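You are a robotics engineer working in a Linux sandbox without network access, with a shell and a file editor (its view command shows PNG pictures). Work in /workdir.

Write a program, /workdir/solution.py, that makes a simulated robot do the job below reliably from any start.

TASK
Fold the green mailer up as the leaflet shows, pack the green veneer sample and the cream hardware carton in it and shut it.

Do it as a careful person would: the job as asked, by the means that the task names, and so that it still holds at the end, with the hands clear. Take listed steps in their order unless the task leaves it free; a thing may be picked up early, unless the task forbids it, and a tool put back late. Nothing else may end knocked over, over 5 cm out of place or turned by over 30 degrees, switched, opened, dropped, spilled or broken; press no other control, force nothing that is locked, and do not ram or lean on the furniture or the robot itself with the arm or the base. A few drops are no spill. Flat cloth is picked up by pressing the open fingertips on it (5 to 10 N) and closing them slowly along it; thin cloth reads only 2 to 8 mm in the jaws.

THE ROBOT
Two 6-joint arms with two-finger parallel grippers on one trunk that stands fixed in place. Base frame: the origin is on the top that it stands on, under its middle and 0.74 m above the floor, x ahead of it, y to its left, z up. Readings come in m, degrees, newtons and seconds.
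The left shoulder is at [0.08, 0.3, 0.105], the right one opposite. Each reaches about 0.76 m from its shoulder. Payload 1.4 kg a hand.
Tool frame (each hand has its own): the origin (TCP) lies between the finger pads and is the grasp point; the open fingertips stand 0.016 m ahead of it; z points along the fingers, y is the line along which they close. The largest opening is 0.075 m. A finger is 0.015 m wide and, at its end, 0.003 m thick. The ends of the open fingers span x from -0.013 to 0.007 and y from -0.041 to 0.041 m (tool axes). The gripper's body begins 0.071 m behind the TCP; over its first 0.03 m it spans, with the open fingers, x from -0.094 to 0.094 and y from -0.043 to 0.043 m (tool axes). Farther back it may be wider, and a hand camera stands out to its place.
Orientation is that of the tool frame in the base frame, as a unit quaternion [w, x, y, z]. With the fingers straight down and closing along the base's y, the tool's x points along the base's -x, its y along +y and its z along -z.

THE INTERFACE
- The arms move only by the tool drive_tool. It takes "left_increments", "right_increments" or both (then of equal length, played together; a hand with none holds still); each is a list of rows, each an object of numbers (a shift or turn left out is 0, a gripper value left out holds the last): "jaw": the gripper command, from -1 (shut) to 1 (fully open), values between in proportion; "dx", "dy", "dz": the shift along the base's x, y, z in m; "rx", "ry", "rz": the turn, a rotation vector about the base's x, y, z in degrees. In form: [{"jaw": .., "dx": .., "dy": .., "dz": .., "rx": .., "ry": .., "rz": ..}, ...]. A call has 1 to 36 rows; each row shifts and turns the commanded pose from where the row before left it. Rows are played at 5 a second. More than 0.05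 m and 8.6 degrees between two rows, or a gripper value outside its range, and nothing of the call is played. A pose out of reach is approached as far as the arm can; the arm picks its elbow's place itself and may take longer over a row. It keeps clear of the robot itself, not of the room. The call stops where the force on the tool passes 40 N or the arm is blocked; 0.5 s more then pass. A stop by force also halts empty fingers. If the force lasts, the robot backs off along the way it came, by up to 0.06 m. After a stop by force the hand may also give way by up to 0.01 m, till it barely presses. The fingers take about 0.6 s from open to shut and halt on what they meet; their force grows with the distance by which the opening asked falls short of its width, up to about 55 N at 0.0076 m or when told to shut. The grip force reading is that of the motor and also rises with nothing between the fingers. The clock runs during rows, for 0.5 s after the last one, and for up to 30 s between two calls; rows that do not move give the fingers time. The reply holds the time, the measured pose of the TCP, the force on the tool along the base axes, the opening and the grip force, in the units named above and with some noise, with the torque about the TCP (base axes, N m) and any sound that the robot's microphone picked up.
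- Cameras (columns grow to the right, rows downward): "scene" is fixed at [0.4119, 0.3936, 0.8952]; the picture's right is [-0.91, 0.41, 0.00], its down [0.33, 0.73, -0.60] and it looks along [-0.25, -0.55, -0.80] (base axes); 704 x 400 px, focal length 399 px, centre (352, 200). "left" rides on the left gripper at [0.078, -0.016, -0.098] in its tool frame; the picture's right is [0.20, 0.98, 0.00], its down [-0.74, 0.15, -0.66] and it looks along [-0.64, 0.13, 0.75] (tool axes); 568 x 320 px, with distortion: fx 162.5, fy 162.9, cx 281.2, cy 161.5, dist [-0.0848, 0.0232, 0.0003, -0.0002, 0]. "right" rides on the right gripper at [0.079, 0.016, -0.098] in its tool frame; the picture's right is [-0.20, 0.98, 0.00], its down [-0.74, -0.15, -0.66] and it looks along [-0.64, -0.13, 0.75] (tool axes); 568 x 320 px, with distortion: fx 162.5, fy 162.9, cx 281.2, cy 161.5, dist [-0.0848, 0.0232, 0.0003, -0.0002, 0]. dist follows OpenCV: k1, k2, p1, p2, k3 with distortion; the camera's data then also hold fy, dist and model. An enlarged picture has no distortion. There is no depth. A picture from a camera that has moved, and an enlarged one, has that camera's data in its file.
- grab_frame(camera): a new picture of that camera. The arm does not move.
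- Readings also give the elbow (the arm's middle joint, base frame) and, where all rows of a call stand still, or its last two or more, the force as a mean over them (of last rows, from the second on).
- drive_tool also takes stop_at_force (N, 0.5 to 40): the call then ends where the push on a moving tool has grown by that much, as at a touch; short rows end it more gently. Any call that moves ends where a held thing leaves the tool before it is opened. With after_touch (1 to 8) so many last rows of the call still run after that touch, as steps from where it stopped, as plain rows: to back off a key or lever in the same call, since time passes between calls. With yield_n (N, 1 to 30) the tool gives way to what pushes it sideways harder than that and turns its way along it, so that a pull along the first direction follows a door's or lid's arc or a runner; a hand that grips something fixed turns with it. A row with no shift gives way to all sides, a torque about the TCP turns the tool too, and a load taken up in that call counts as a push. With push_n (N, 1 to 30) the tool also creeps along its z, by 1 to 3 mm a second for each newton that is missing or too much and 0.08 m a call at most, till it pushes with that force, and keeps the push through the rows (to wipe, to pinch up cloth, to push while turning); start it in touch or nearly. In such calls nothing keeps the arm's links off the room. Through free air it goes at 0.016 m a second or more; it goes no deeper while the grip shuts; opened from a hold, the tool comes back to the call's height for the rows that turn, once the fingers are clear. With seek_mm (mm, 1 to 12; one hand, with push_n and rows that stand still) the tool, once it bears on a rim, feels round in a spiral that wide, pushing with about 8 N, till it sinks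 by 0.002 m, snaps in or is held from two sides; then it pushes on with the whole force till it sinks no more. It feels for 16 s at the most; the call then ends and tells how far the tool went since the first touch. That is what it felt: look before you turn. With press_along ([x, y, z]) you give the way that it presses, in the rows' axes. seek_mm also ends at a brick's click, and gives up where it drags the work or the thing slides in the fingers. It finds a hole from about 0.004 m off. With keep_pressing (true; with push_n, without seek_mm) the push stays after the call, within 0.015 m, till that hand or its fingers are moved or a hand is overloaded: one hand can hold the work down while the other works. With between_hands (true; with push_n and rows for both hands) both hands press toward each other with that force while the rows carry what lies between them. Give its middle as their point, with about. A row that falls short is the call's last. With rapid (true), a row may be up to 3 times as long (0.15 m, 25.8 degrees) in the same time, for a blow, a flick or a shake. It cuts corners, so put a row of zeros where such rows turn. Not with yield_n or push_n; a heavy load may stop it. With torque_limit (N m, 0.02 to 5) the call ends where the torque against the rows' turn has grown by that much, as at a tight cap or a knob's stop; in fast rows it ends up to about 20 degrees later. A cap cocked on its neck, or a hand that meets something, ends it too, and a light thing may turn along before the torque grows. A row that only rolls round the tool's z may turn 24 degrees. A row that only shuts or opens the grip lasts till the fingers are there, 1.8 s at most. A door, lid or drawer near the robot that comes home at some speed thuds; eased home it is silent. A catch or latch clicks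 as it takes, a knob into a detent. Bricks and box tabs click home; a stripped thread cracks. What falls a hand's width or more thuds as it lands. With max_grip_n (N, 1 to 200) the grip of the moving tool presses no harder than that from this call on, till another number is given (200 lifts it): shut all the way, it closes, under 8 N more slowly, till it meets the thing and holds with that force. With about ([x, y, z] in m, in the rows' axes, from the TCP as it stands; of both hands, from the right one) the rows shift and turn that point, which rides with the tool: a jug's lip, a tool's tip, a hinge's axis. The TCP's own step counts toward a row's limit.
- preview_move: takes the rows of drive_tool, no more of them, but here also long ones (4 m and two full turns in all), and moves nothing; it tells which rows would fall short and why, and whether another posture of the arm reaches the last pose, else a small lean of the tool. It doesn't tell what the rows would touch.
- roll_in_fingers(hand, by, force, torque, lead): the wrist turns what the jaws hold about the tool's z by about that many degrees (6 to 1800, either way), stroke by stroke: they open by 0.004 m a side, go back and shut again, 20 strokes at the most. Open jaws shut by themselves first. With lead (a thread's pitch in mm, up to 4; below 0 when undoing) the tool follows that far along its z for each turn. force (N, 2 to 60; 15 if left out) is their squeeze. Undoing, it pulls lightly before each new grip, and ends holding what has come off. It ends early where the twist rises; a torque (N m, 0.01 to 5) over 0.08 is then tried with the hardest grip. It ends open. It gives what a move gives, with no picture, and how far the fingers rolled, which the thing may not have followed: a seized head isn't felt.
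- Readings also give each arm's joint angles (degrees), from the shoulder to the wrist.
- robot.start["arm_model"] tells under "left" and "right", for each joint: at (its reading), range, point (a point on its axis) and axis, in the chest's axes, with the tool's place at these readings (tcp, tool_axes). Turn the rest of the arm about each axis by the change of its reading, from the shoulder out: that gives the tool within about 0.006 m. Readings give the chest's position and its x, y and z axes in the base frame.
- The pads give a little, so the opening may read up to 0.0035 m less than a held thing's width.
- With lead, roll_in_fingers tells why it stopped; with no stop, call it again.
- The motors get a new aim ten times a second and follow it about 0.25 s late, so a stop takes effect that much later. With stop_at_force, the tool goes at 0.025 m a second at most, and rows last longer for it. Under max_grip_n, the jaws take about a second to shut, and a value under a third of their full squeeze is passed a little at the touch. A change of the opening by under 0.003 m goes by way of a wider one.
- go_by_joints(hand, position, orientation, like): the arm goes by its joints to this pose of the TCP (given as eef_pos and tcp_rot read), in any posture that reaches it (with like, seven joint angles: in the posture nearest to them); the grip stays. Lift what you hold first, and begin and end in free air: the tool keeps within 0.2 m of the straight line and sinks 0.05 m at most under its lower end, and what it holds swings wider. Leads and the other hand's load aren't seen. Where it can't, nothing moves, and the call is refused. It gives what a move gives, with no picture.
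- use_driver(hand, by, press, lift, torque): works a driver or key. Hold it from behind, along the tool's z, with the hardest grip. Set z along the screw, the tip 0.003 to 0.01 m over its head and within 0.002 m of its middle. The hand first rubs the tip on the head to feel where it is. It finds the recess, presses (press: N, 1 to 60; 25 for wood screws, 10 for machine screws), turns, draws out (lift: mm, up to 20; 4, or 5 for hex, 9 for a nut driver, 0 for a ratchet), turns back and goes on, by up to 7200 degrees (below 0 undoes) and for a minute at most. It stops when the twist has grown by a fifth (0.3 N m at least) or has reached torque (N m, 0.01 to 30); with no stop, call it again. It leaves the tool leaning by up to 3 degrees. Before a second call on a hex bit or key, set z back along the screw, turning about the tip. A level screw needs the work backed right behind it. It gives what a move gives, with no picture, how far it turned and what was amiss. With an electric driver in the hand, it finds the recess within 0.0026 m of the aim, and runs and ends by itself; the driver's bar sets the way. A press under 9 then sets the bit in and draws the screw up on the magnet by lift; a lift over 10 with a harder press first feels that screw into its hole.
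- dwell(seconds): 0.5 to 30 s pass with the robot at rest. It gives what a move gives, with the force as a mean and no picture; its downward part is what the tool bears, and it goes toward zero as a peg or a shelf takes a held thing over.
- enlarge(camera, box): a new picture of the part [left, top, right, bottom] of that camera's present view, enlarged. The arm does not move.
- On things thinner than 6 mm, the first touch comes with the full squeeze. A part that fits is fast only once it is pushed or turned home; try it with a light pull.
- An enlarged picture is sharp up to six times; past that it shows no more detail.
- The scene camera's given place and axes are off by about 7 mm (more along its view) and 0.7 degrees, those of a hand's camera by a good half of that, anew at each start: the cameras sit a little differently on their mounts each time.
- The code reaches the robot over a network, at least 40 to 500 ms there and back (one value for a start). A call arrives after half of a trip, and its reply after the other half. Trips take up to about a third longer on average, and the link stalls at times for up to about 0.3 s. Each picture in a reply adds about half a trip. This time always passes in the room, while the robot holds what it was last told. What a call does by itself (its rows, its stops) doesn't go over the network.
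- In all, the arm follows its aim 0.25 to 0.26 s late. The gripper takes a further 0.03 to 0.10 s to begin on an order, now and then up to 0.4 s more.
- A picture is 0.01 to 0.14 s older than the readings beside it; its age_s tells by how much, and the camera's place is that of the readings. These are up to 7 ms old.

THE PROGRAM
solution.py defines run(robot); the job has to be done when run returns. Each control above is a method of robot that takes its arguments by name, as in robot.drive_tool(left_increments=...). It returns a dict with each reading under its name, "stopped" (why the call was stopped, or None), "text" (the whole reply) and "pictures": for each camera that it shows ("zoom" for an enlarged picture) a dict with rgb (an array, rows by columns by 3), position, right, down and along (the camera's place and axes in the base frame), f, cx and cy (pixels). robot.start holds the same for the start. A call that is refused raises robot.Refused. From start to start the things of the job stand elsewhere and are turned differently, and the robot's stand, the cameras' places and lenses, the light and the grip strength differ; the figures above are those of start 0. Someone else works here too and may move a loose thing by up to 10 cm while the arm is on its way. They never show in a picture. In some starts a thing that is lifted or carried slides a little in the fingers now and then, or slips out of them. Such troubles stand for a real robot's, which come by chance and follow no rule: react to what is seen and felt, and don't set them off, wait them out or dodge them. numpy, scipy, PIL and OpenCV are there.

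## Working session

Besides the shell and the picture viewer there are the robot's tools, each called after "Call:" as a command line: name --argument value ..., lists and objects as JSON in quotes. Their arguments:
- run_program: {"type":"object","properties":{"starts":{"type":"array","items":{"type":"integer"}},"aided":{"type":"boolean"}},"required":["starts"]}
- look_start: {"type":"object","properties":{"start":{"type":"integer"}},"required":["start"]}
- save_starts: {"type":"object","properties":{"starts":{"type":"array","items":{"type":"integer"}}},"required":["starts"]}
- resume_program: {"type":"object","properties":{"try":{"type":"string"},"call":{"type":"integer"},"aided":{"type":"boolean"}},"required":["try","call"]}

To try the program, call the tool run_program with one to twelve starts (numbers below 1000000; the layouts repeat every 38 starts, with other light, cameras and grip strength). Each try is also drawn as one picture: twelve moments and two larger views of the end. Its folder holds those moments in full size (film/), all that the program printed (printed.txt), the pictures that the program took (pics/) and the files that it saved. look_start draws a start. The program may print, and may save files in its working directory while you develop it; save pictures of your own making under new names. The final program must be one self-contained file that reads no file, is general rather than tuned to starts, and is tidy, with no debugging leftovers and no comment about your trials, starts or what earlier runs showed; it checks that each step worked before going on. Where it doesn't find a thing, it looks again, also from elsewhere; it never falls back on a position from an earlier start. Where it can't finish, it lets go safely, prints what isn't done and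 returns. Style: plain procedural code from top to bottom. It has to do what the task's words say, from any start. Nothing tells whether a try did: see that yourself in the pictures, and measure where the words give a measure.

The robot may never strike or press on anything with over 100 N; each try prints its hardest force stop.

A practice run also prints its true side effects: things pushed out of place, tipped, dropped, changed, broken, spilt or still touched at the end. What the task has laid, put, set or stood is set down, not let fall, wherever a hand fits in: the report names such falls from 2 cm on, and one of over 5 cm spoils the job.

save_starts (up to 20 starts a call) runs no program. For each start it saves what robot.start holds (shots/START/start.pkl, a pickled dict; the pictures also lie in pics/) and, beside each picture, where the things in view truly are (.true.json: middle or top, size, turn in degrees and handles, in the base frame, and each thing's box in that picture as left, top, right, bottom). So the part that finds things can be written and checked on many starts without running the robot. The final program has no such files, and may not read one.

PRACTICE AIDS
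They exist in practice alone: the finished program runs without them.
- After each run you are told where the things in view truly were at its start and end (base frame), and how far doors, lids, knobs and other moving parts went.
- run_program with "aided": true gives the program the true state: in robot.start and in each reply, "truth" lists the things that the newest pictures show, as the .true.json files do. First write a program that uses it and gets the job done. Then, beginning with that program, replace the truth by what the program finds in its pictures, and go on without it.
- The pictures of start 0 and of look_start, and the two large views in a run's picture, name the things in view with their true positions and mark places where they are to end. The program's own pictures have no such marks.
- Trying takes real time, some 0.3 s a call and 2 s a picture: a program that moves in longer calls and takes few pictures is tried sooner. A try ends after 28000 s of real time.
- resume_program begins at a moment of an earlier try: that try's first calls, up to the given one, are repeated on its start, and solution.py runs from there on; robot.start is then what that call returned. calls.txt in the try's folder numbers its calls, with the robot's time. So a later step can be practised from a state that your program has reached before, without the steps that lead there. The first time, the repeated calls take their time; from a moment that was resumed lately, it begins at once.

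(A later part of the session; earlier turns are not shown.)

Call:
run_program --starts '[0,2,4]' --aided true

```text
start 0: the program ran to its end; ended at 460 s after 189 calls; force stops 0; side effects: none; picture: runs/063_start0/film.png
truly, at the start (base frame, m): green mailer middle [0.224, -0.156, 0.002], turned 63.0 degrees; green veneer sample middle [0.037, -0.489, 0.008], turned 52.0 degrees; green mailer inside top [0.22, -0.154, 0.003], turned 63.0 degrees; cream hardware carton middle [0.269, 0.15, 0.009], turned -154.0 degrees; green mailer front wall middle [0.301, -0.195, 0.002], turned to 0.0 degrees (shut 90.0, open 0.0); green mailer left front ear middle [0.246, -0.301, 0.002], turned to -0.0 degrees (shut 90.0, open 0.0); green mailer right front ear middle [0.354, -0.087, 0.002], turned to -0.0 degrees (shut 90.0, open 0.0); green mailer left outer wall middle [0.166, -0.271, 0.002], turned to -0.0 degrees (shut 90.0, open 0.0); green mailer left wall top middle [0.15, -0.301, 0.002], turned to 0.0 degrees (shut 90.0, open 0.0); green mailer left inner wall middle [0.136, -0.331, 0.002], turned to 0.0 degrees (shut 90.0, open 0.0); green mailer right outer wall middle [0.281, -0.04, 0.002], turned to -0.0 degrees (shut 90.0, open 0.0); green mailer right inner wall middle [0.312, 0.02, 0.002], turned to 0.0 degrees (shut 90.0, open 0.0); green mailer right wall top middle [0.297, -0.01, 0.002], turned to 0.0 degrees (shut 90.0, open 0.0); green mailer back wall middle [0.146, -0.117, 0.002], turned to -0.0 degrees (shut 90.0, open 0.0); green mailer left back ear middle [0.093, -0.225, 0.002], turned to 0.0 degrees (shut 90.0, open 0.0); green mailer right back ear middle [0.201, -0.01, 0.002], turned to 0.0 degrees (shut 90.0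, open 0.0)
truly, at the end (base frame, m): green mailer middle [0.221, -0.17, 0.002], turned -70.0 degrees; green veneer sample middle [0.037, -0.489, 0.008], turned 52.0 degrees; green mailer inside top [0.224, -0.169, 0.003], turned -70.0 degrees; cream hardware carton middle [-0.09, 0.355, 0.009], turned -135.0 degrees; green mailer left front ear middle [0.106, -0.084, 0.021], turned to 0.5 degrees (shut 90.0, open 0.0); green mailer left lid wing middle [0.313, -0.02, 0.085], turned to -3.1 degrees (shut 90.0, open 0.0); green mailer front wall middle [0.147, -0.197, 0.022], turned to 42.0 degrees (shut 90.0, open 0.0); green mailer left back ear middle [0.253, -0.031, 0.021], turned to -3.9 degrees (shut 90.0, open 0.0); green mailer left outer wall middle [0.177, -0.049, 0.002], turned to 1.5 degrees (shut 90.0, open 0.0); green mailer left inner wall middle [0.154, 0.014, 0.004], turned to 0.8 degrees (shut 90.0, open 0.0); green mailer left wall top middle [0.165, -0.017, 0.003], turned to -0.9 degrees (shut 90.0, open 0.0); green mailer lid middle [0.349, -0.123, 0.085], turned to 0.9 degrees (shut 90.0, open 0.0); green mailer tuck flap middle [0.402, -0.104, 0.145], turned to -0.9 degrees (shut 90.0, open 0.0); green mailer back wall middle [0.294, -0.143, 0.024], turned to 45.9 degrees (shut 90.0, open 0.0); green mailer right front ear middle [0.189, -0.309, 0.021], turned to 1.2 degrees (shut 90.0, open 0.0); green mailer right outer wall middle [0.265, -0.291, 0.002], turned to 0.2 degrees (shut 90.0, open 0.0)
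truly, parts that move: green mailer front wall turns from 90 (shut) to 0 (open) degrees: 0 at the start, 0 to 90 on the way, 42 at the end; green mailer left front ear turns from 90 (shut) to 0 (open) degrees: -0 at the start, -0.2 to 0.5 on the way, 0.5 at the end; green mailer right front ear turns from 90 (shut) to 0 (open) degrees: -0 at the start, -0.2 to 1.2 on the way, 1.2 at the end; green mailer left outer wall turns from 90 (shut) to 0 (open) degrees: -0 at the start, -0.1 to 5.2 on the way, 1.5 at the end; green mailer left wall top turns from 90 (shut) to 0 (open) degrees: 0 at the start, -1 to 2 on the way, -0.9 at the end; green mailer left inner wall turns from 90 (shut) to 0 (open) degrees: 0 at the start, -0.1 to 2.2 on the way, 0.8 at the end; green mailer right outer wall turns from 90 (shut) to 0 (open) degrees: -0 at the start, -0 to 0.9 on the way, 0.2 at the end; green mailer right inner wall turns from 90 (shut) to 0 (open) degrees: 0 at the start, -0.1 to 0 on the way, -0.1 at the end
Raise front wall (front): a move was cut short.
Fold ear (front ear-): there is no way to slide the mailer to where it is needed.
Fold ear (front ear-): there is no way to slide the mailer to where it is needed.
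Fold ear (front ear-): there is no way to slide the mailer to where it is needed.

start 2: the program ran to its end; ended at 491 s after 205 calls; force stops 0; side effects: none; picture: runs/063_start2/film.png
truly, at the start (base frame, m): green mailer middle [0.264, 0.195, 0.002], turned 115.0 degrees; green veneer sample middle [0.274, -0.167, 0.008], turned -130.0 degrees; green mailer inside top [0.261, 0.193, 0.003], turned 115.0 degrees; cream hardware carton middle [0.192, 0.609, 0.009], turned -129.0 degrees; green mailer front wall middle [0.343, 0.231, 0.002], turned to 0.0 degrees (shut 90.0, open 0.0); green mailer right front ear middle [0.291, 0.34, 0.002], turned to -0.0 degrees (shut 90.0, open 0.0); green mailer left front ear middle [0.393, 0.122, 0.002], turned to -0.0 degrees (shut 90.0, open 0.0); green mailer right outer wall middle [0.21, 0.312, 0.002], turned to -0.0 degrees (shut 90.0, open 0.0); green mailer right wall top middle [0.196, 0.342, 0.002], turned to 0.0 degrees (shut 90.0, open 0.0); green mailer right inner wall middle [0.181, 0.372, 0.002], turned to 0.0 degrees (shut 90.0, open 0.0); green mailer left outer wall middle [0.319, 0.078, 0.002], turned to -0.0 degrees (shut 90.0, open 0.0); green mailer back wall middle [0.185, 0.158, 0.002], turned to -0.0 degrees (shut 90.0, open 0.0); green mailer left wall top middle [0.333, 0.047, 0.002], turned to 0.0 degrees (shut 90.0, open 0.0); green mailer right back ear middle [0.136, 0.267, 0.002], turned to 0.0 degrees (shut 90.0, open 0.0); green mailer left inner wall middle [0.347, 0.017, 0.002], turned to 0.0 degrees (shut 90.0, open 0.0); green mailer left back ear middle [0.237, 0.05, 0.002], turned to 0.0 degrees (shut 90.0, open 0.0)
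truly, at the end (base frame, m): green mailer middle [0.285, 0.105, 0.002], turned -100.0 degrees; green mailer inside top [0.289, 0.104, 0.003], turned -100.0 degrees; cream hardware carton middle [0.192, 0.609, 0.009], turned -129.0 degrees; green mailer front wall middle [0.21, 0.119, 0.024], turned to 49.3 degrees (shut 90.0, open 0.0); green mailer left front ear middle [0.233, 0.237, 0.024], turned to -0.1 degrees (shut 90.0, open 0.0); green mailer left outer wall middle [0.308, 0.232, 0.002], turned to 0.4 degrees (shut 90.0, open 0.0); green mailer left wall top middle [0.314, 0.265, 0.002], turned to -0.1 degrees (shut 90.0, open 0.0); green mailer back wall middle [0.369, 0.09, 0.013], turned to 22.3 degrees (shut 90.0, open 0.0); green mailer left back ear middle [0.389, 0.208, 0.013], turned to 0.3 degrees (shut 90.0, open 0.0); green mailer left inner wall middle [0.32, 0.298, 0.002], turned to -0.1 degrees (shut 90.0, open 0.0); green mailer right front ear middle [0.19, 0.001, 0.024], turned to -0.2 degrees (shut 90.0, open 0.0); green mailer right outer wall middle [0.262, -0.022, 0.002], turned to 0.3 degrees (shut 90.0, open 0.0); green mailer right back ear middle [0.346, -0.028, 0.013], turned to 0.7 degrees (shut 90.0, open 0.0); green mailer right wall top middle [0.256, -0.055, 0.002], turned to -0.1 degrees (shut 90.0, open 0.0); green mailer lid middle [0.447, 0.076, 0.045], turned to -0.4 degrees (shut 90.0, open 0.0); green mailer left lid wing middle [0.467, 0.184, 0.046], turned to 0.2 degrees (shut 90.0, open 0.0)
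truly, parts that move: green mailer front wall turns from 90 (shut) to 0 (open) degrees: 0 at the start, 0 to 80.1 on the way, 49.3 at the end; green mailer right front ear turns from 90 (shut) to 0 (open) degrees: -0 at the start, -0.2 to -0 on the way, -0.2 at the end; green mailer left front ear turns from 90 (shut) to 0 (open) degrees: -0 at the start, -0.1 to -0 on the way, -0.1 at the end; green mailer right outer wall turns from 90 (shut) to 0 (open) degrees: -0 at the start, -0 to 0.9 on the way, 0.3 at the end; green mailer right wall top turns from 90 (shut) to 0 (open) degrees: 0 at the start, -0.1 to 0 on the way, -0.1 at the end; green mailer right inner wall turns from 90 (shut) to 0 (open) degrees: 0 at the start, -0.1 to 0 on the way, -0.1 at the end; green mailer left outer wall turns from 90 (shut) to 0 (open) degrees: -0 at the start, -0 to 0.9 on the way, 0.4 at the end; green mailer back wall turns from 90 (shut) to 0 (open) degrees: -0 at the start, -0.1 to 24.9 on the way, 22.3 at the end
Put aside (veneer sample): the veneer sample is not in the jaws.
Put aside (veneer sample): the left arm cannot reach a pose.
Put aside (veneer sample): the left arm cannot reach a pose.
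Raise back wall (back): the front wall is not in the jaws.

start 4: the program ran to its end; ended at 879 s after 350 calls; force stops 1, the hardest at 40 N; side effects: sample box on the floor; picture: runs/063_start4/film.png
truly, at the start (base frame, m): green mailer middle [0.228, -0.221, 0.002], turned 127.0 degrees; green veneer sample middle [0.059, -0.673, 0.008], turned 70.0 degrees; green mailer inside top [0.225, -0.224, 0.003], turned 127.0 degrees; cream hardware carton middle [0.199, 0.119, 0.009], turned 112.0 degrees; green mailer left front ear middle [0.369, -0.265, 0.002], turned to -0.0 degrees (shut 90.0, open 0.0); green mailer left wall top middle [0.327, -0.351, 0.002], turned to 0.0 degrees (shut 90.0, open 0.0); green mailer left outer wall middle [0.306, -0.324, 0.002], turned to -0.0 degrees (shut 90.0, open 0.0); green mailer left inner wall middle [0.347, -0.377, 0.002], turned to 0.0 degrees (shut 90.0, open 0.0); green mailer front wall middle [0.297, -0.169, 0.002], turned to 0.0 degrees (shut 90.0, open 0.0); green mailer left back ear middle [0.232, -0.369, 0.002], turned to 0.0 degrees (shut 90.0, open 0.0); green mailer back wall middle [0.158, -0.274, 0.002], turned to -0.0 degrees (shut 90.0, open 0.0); green mailer left lid wing middle [0.157, -0.414, 0.002], turned to 0.0 degrees (shut 90.0, open 0.0); green mailer right front ear middle [0.223, -0.074, 0.002], turned to -0.0 degrees (shut 90.0, open 0.0); green mailer right outer wall middle [0.149, -0.119, 0.002], turned to -0.0 degrees (shut 90.0, open 0.0); green mailer lid middle [0.091, -0.326, 0.002], turned to -0.0 degrees (shut 90.0, open 0.0); green mailer right back ear middle [0.087, -0.178, 0.002], turned to 0.0 degrees (shut 90.0, open 0.0)
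truly, at the end (base frame, m): green mailer middle [0.178, 0.029, -0.738], turned -31.0 degrees; green veneer sample middle [0.059, -0.673, 0.008], turned 70.0 degrees; green mailer inside top [0.18, 0.033, -0.737], turned -31.0 degrees; cream hardware carton middle [-0.055, -0.481, 0.009], turned -179.0 degrees
truly, parts that move: green mailer left front ear turns from 90 (shut) to 0 (open) degrees: -0 at the start, -0.2 to 79.8 on the way, 51.6 at the end; green mailer left wall top turns from 90 (shut) to 0 (open) degrees: 0 at the start, 0 to 9.3 on the way, 1 at the end; green mailer left outer wall turns from 90 (shut) to 0 (open) degrees: -0 at the start, -0 to 48.2 on the way, 37.4 at the end; green mailer left inner wall turns from 90 (shut) to 0 (open) degrees: 0 at the start, 0 to 8.5 on the way, 1.1 at the end; green mailer front wall turns from 90 (shut) to 0 (open) degrees: 0 at the start, 0 to 90.2 on the way, 56.7 at the end; green mailer left back ear turns from 90 (shut) to 0 (open) degrees: 0 at the start, 0 to 56.6 on the way, 56.1 at the end; green mailer back wall turns from 90 (shut) to 0 (open) degrees: -0 at the start, -0.7 to 64.6 on the way, 42.1 at the end; green mailer left lid wing turns from 90 (shut) to 0 (open) degrees: 0 at the start, 0 to 0.4 on the way, 0.4 at the end
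Raise front wall (front): a move was cut short.
Put aside (hardware carton): the hardware carton is not in the jaws.
Roll first wall (outer+): the mailer does not look as expected.
Stopped because the mailer does not look as expected: the mailer is not folded up or packed or shut.
```

```bash
cd /workdir; ls runs | tail -3; grep -h "TROUBLE\|END\|^cpu" runs/06[345]*/log.txt
```

```text
063_start0
063_start2
063_start4
TROUBLE#70 a move was cut short move_hands>play
TROUBLE#175 there is no way to slide the mailer to where it is needed fold_ear>arrange>bring>next_stroke
TROUBLE#182 there is no way to slide the mailer to where it is needed fold_ear>arrange>bring>next_stroke
TROUBLE#188 there is no way to slide the mailer to where it is needed fold_ear>arrange>bring>next_stroke
END#189 t456 real665 F42 B46 L1 T-1 o+0 t+-0 i+-0 fe+1 be+0 w+28 o-2 t--1 i-1 fe-0 be--4 w--3
cpu62 go_by 18:20 drive 107:497 grab_ 42:53 enlar 22:31
TROUBLE#86 the veneer sample is not in the jaws move_item
TROUBLE#97 the left arm cannot reach a pose move_item>visit>travel>play
TROUBLE#114 a move was cut short move_hands>play
TROUBLE#115 the left arm cannot reach a pose move_item>visit>travel>play
TROUBLE#204 the front wall is not in the jaws raise_back_wall>take_hold
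END#205 t490 real690 F49 B22 L-0 T0 o+0 t+-0 i+-0 fe+-0 be+1 w+18 o-0 t--0 i--0 fe--0 be-0 w-0
cpu56 go_by 16:23 drive 116:525 grab_ 55:67 enlar 18:18
TROUBLE#42 a move was cut short move_hands>play
TROUBLE#147 the hardware carton is not in the jaws move_item
TROUBLE#335 the mailer does not look as expected look
TROUBLE#349 the mailer does not look as expected look
END#350 t874 real1137 F57 B42 L0 T1 o+49 t+1 i+1 fe+65 be+58 w+13 o-37 t-1 i-1 fe-52 be-56 w-0
cpu98 go_by 10:12 drive 211:857 grab_ 76:102 enlar 53:67
```

```bash
cd /workdir; ./lg 63 | sed 's/raise_//g; s/_wall//g; s/ 0\.\([0-9][0-9]\) / \1 /g'
```

```text
== 063_start0
 cal#16 r 5 off [12.1 3.8 0.8]; cal#27 l 10 off [2 -0.1 1.1]; loc#33 v [5 -49 53] e [-0 -4 -0]; loc#37 h [27 16 27] e [4 1 0];
>#37 front ; l#41 r 94 M22,-16,63 e-2,1,0 ; l#47 r 94 M22,-15,63 e0,0,0 ;
>#47 front ; ! 49 stopped in row 36 (right hand): the held thing left the tool; l#55 r 91 M21,-15,63 e-1,0,0 ;
>#55 front ; ! 57 stopped in row 34 (right hand): the held thing left the tool; l#63 r 90 M21,-15,63 e2,-1,0 ;
>#63 front ; ! 65 stopped in row 19 (right hand): the held thing left the tool; ! 68 right hand out of reach, approached as far as the arm can: row 11 (row 11: the arm would meet the robot's body; short by 0.003 m and 3.0 degrees);
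TROUBLE#70 a move was cut short move_hands>play; state F=88; l#77 r 87 M21,-15,63 e1,0,0 ;
>#77 front ; l#83 r 93 M20,-15,63 e0,0,0 ; plan l13(24,-7,-66) 1 125; loc#85 h [27 16 27] e [5 1 -0]; loc#88 h [27 16 26] e [4 1 -1]; moved#95 h l; l#103 l 96 M27,-4,-40 e0,-1,0 ; l#108 r 95 M27,-4,-40 e-1,-1,-1 ; l#114 l 96 M24,-7,-66 e1,-1,-1 ; l#118 r 95 M24,-8,-66 e0,-2,-1 ; cal#127 l 14 off [4.5 3.7 0.4]; cal#136 r 18 off [4.5 3.6 0.4];
>#136 back ; plan l13(24,-7,-66) 1 125; l#149 l 97 M24,-8,-67 e-1,0,0 ;
>#149 overfold_back ; plan r13(24,-7,-90) -1 125; l#156 l 94 M24,-8,-91 e-2,-2,1 ; ! 158 stopped in row 9 (right hand): the held thing left the tool; l#169 l 63 M24,-18,-68 e3,2,1 ~F60 ~w+0 ~w-22; l#172 l 61 M24,-18,-68 e-1,0,1 ~F60 ~w+0 ~w-22; l#175 l 63 M24,-18,-68 e1,0,1 ~F59 ~w+0 ~w-22;
>#175 fold_ear front ear-; plan l13(27,-12,-78) 1 125;
TROUBLE#175 there is no way to slide the mailer to where it is needed fold_ear>arrange>bring>next_stroke; state ; l#182 r 70 M22,-17,-70 e0,0,0 ~F22 ~w+0 ~fe-5;
>#182 fold_ear front ear-; plan l13(27,-12,-78) 1 125;
TROUBLE#182 there is no way to slide the mailer to where it is needed fold_ear>arrange>bring>next_stroke; state ; l#188 r 80 M22,-17,-70 e-1,0,0 ~w+0;
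>#188 fold_ear front ear-; plan l13(27,-12,-78) 1 125;
TROUBLE#188 there is no way to slide the mailer to where it is needed fold_ear>arrange>bring>next_stroke; state ;
END#189 t456 real665 F42 B46 L1 T-1 o+0 t+-0 i+-0 fe+1 be+0 w+28 o-2 t--1 i-1 fe-0 be--4 w--3;cpu62 go_by 18:20 drive 107:497 grab_ 42:53 enlar 22:31;
== 063_start2
 cal#16 l 5 off [-9.1 -3.5 -0.4]; cal#27 r 10 off [1.2 -0.8 0.3]; loc#34 v [27 -17 52] e [-3 0 2]; loc#38 h [19 61 51] e [-2 1 -1];
>#38 front ; l#42 l 95 M26,20,115 e-1,0,0 ; l#48 l 96 M26,19,115 e-1,1,0 ;
>#48 front ; ! 50 stopped in row 30 (left hand): the held thing left the tool; l#56 l 96 M26,19,115 e-1,0,0 ;
>#56 front ; ! 58 stopped in row 36 (left hand): the held thing left the tool; l#64 l 95 M25,18,115 e0,0,0 ;
>#64 front ; ! 67 stopped in row 8 (left hand): the held thing left the tool; l#73 l 97 M25,18,115 e-1,1,1 ;
>#73 front ; l#79 l 96 M24,18,116 e-1,0,0 ; plan r13(29,11,-102) -1 125; loc#81 v [27 -17 48] e [-3 1 -3]; loc#84 v [28 -16 52] e [-0 3 2];
TROUBLE#86 the veneer sample is not in the jaws move_item; state ; loc#94 v [26 -23 50] e [-1 -1 1]; loc#97 v [26 -23 46] e [-3 3 -4];
TROUBLE#97 the left arm cannot reach a pose move_item>visit>travel>play; state ; loc#102 v [26 -23 51] e [-0 1 1]; loc#105 v [26 -23 47] e [-3 3 -2]; ! 112 left hand out of reach, approached as far as the arm can: row 1 (row 1: the arm would meet the robot's body; short by 0.017 m and 0.0 degrees);
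TROUBLE#114 a move was cut short move_hands>play;
TROUBLE#115 the left arm cannot reach a pose move_item>visit>travel>play; state ; loc#140 v [-5 45 1] e [0 2 1]; l#148 r 94 M32,-9,-138 e1,-1,0 ; l#153 l 94 M32,-9,-138 e0,0,0 ; l#159 r 94 M29,10,-103 e-1,0,0 ; l#163 l 96 M29,10,-102 e0,0,0 ; cal#172 l 14 off [-0.3 1.4 0]; cal#181 r 18 off [0.4 0.2 -0];
>#181 back ; plan r13(29,10,-102) -1 125; l#195 r 58 M29,10,-101 e-6,2,1 tilt25 ~B1; l#198 r 57 M29,10,-101 e-6,2,0 tilt25 ~B1; l#201 r 57 M29,10,-101 e-6,2,1 tilt25 ~F87 ~B1;
>#201 back ; plan r13(29,11,-101) -1 125;
TROUBLE#204 the front wall is not in the jaws back>take_hold; state ;
END#205 t490 real690 F49 B22 L-0 T0 o+0 t+-0 i+-0 fe+-0 be+1 w+18 o-0 t--0 i--0 fe--0 be-0 w-0;cpu56 go_by 16:23 drive 116:525 grab_ 55:67 enlar 18:18;
== 063_start4
 cal#16 r 5 off [-8.1 -0.1 0.2]; cal#27 l 10 off [-1.9 -1.5 -0]; loc#32 v [6 -67 69] e [-0 -0 -1]; loc#36 h [20 12 112] e [3 1 -0];
>#36 front ; drag(6,-8); ! 40 stopped in row 11 (right hand): the force on the tool passed its limit at 40 N ;
TROUBLE#42 a move was cut short move_hands>play; state ; l#49 r 94 M24,-24,127 e0,1,0 ;
>#49 front ; drag(8,0); l#54 r 96 M28,-24,128 e0,0,-1 ; l#57 r 96 M28,-24,128 e0,0,-1 ;
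>#57 front ; drag(4,-2); l#62 r 93 M28,-24,128 e1,1,-1 ; l#65 r 94 M28,-24,128 e1,0,-1 ;
>#65 front ; drag(4,0); l#70 r 90 M29,-24,128 e0,1,-1 ; l#73 r 95 M29,-24,128 e1,0,-1 ;
>#73 front ; drag(4,0); l#78 r 96 M29,-24,128 e1,0,-1 ; l#81 r 96 M29,-24,128 e-1,0,-1 ;
>#81 front ; drag(2,-2); l#86 r 95 M30,-25,127 e-2,0,0 ; l#89 r 93 M30,-25,127 e-1,-1,0 ;
>#89 front ; drag(2,-2); l#94 r 90 M30,-25,127 e-1,0,0 ; l#97 r 93 M30,-25,127 e0,0,0 ;
>#97 front ; drag(2,0); l#102 r 95 M30,-25,127 e1,1,0 ; l#105 r 95 M30,-25,127 e0,0,0 ;
>#105 front ; drag(2,0); l#110 r 95 M30,-25,127 e1,0,0 ; l#113 r 96 M30,-25,127 e0,0,0 ;
>#113 front ; l#116 r 90 M30,-25,127 e0,0,0 ; l#122 r 95 M30,-25,127 e0,0,0 ;
>#122 front ; l#128 r 96 M29,-26,127 e1,1,-1 ;
>#128 front ; l#134 r 95 M29,-26,126 e0,0,0 ;
>#134 front ; l#140 r 91 M29,-26,126 e1,0,0 ; plan r13(29,-6,-120) -1 125; loc#142 h [20 12 111] e [3 1 -1]; loc#145 h [20 12 111] e [2 1 -1];
TROUBLE#147 the hardware carton is not in the jaws move_item; state ; loc#155 h [30 10 108] e [3 -1 -1]; loc#158 h [30 10 108] e [3 0 -1]; moved#166 h r; l#173 r 91 M31,-21,-168 e0,1,-1 ; l#178 r 93 M31,-21,-168 e1,1,-1 ; l#184 l 96 M29,-10,-134 e0,0,0 ; l#189 l 93 M29,-10,-133 e1,0,-1 ; l#195 r 95 M29,-6,-120 e0,0,0 ; l#199 r 95 M29,-6,-120 e0,-1,0 ; cal#208 l 14 off [-1.2 -3.4 0.1]; cal#217 r 18 off [-1.3 -2.9 -0];
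>#217 back ; plan r13(29,-6,-120) -1 125; l#231 r 89 M28,-6,-118 e-1,2,0 ;
>#231 overfold_back ; plan l13(29,-1,-108) 1 125; l#238 l 90 M29,-2,-109 e1,0,0 ; l#248 r 88 M29,-2,-112 e0,0,-1 ;
>#248 fold_ear front ear+; plan r13(29,-3,-102) -1 125; l#255 r 92 M29,-3,-101 e-2,3,0 ; l#261 r 89 M29,-3,-100 e2,1,0 ~fe+68;
>#261 fold_ear back ear+; plan r13(29,-3,-96) -1 125; l#266 r 81 M29,-3,-96 e0,2,-1 ; l#272 r 91 M29,-3,-96 e-1,2,-1 ;
>#272 fold_ear front ear-; plan l13(28,-3,-97) 1 125; l#277 r 90 M29,-3,-97 e-1,2,0 ; l#285 l 88 M28,-3,-97 e2,1,-1 ;
>#285 fold_ear back ear-; plan l13(29,-3,-98) 1 125; l#291 l 92 M28,-3,-97 e1,1,0 ;
>#291 flap outer-; plan l13(28,-3,-97) 1 125; l#300 l 88 M28,-3,-98 e0,1,0 ;
>#300 flap outer+; plan r13(29,-4,-96) -1 125; l#305 l 91 M29,-3,-98 e-1,0,0 ; l#311 r 89 M29,-4,-94 e1,3,-1 ; l#320 r 86 M29,-4,-94 e0,1,0 ;
>#320 roll_first outer+; plan r10(29,-4,-95) -1 125; l#329 l 10 M36,6,-83 e45,-68,4 tilt47 F=57 B=42 o+=49 fe+=65 be+=58 fe-=52 ~F87 ~o+90 ~t+35 ~i+15 ~fe+90 ~be+95 ~fe-82; ! 330 heard: thud; l#332 l 06 M18,3,-31 e276,99,-55 ~F87 ~o+90 ~t+35 ~i+15 ~fe+90 ~be+95 ~fe-82; l#335 l 02 M18,3,-31 e178,-132,-77 ~F117 ~B116 ~L117 ~o+116 ~t+116 ~i+16 ~fe+102 ~be+116 ~w+100 ~o-82 ~fe-91 ~be-90;
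TROUBLE#335 the mailer does not look as expected look; state ; l#341 r 19 M18,3,-31 e348,-307,-143 ~F118 ~B1 ~L117 ~o+67 ~t+116 ~i+16 ~fe+102 ~be+116 ~w+100 ~o-82 ~fe-91 ~be-90; l#345 r 00 M18,3,-31 e178,-132,-77 ~F121 ~B121 ~L117 ~o+121 ~t+116 ~i+16 ~fe+102 ~be+116 ~w+100 ~o-82 ~fe-91 ~be-90; l#349 r 00 M18,3,-31 e178,-132,-77 ~F121 ~B121 ~L117 ~o+121 ~t+116 ~i+16 ~fe+102 ~be+116 ~w+100 ~o-82 ~fe-91 ~be-90;
TROUBLE#349 the mailer does not look as expected look; state ;
END#350 t874 real1137 F57 B42 L0 T1 o+49 t+1 i+1 fe+65 be+58 w+13 o-37 t-1 i-1 fe-52 be-56 w-0;cpu98 go_by 10:12 drive 211:857 grab_ 76:102 enlar 53:67;
```

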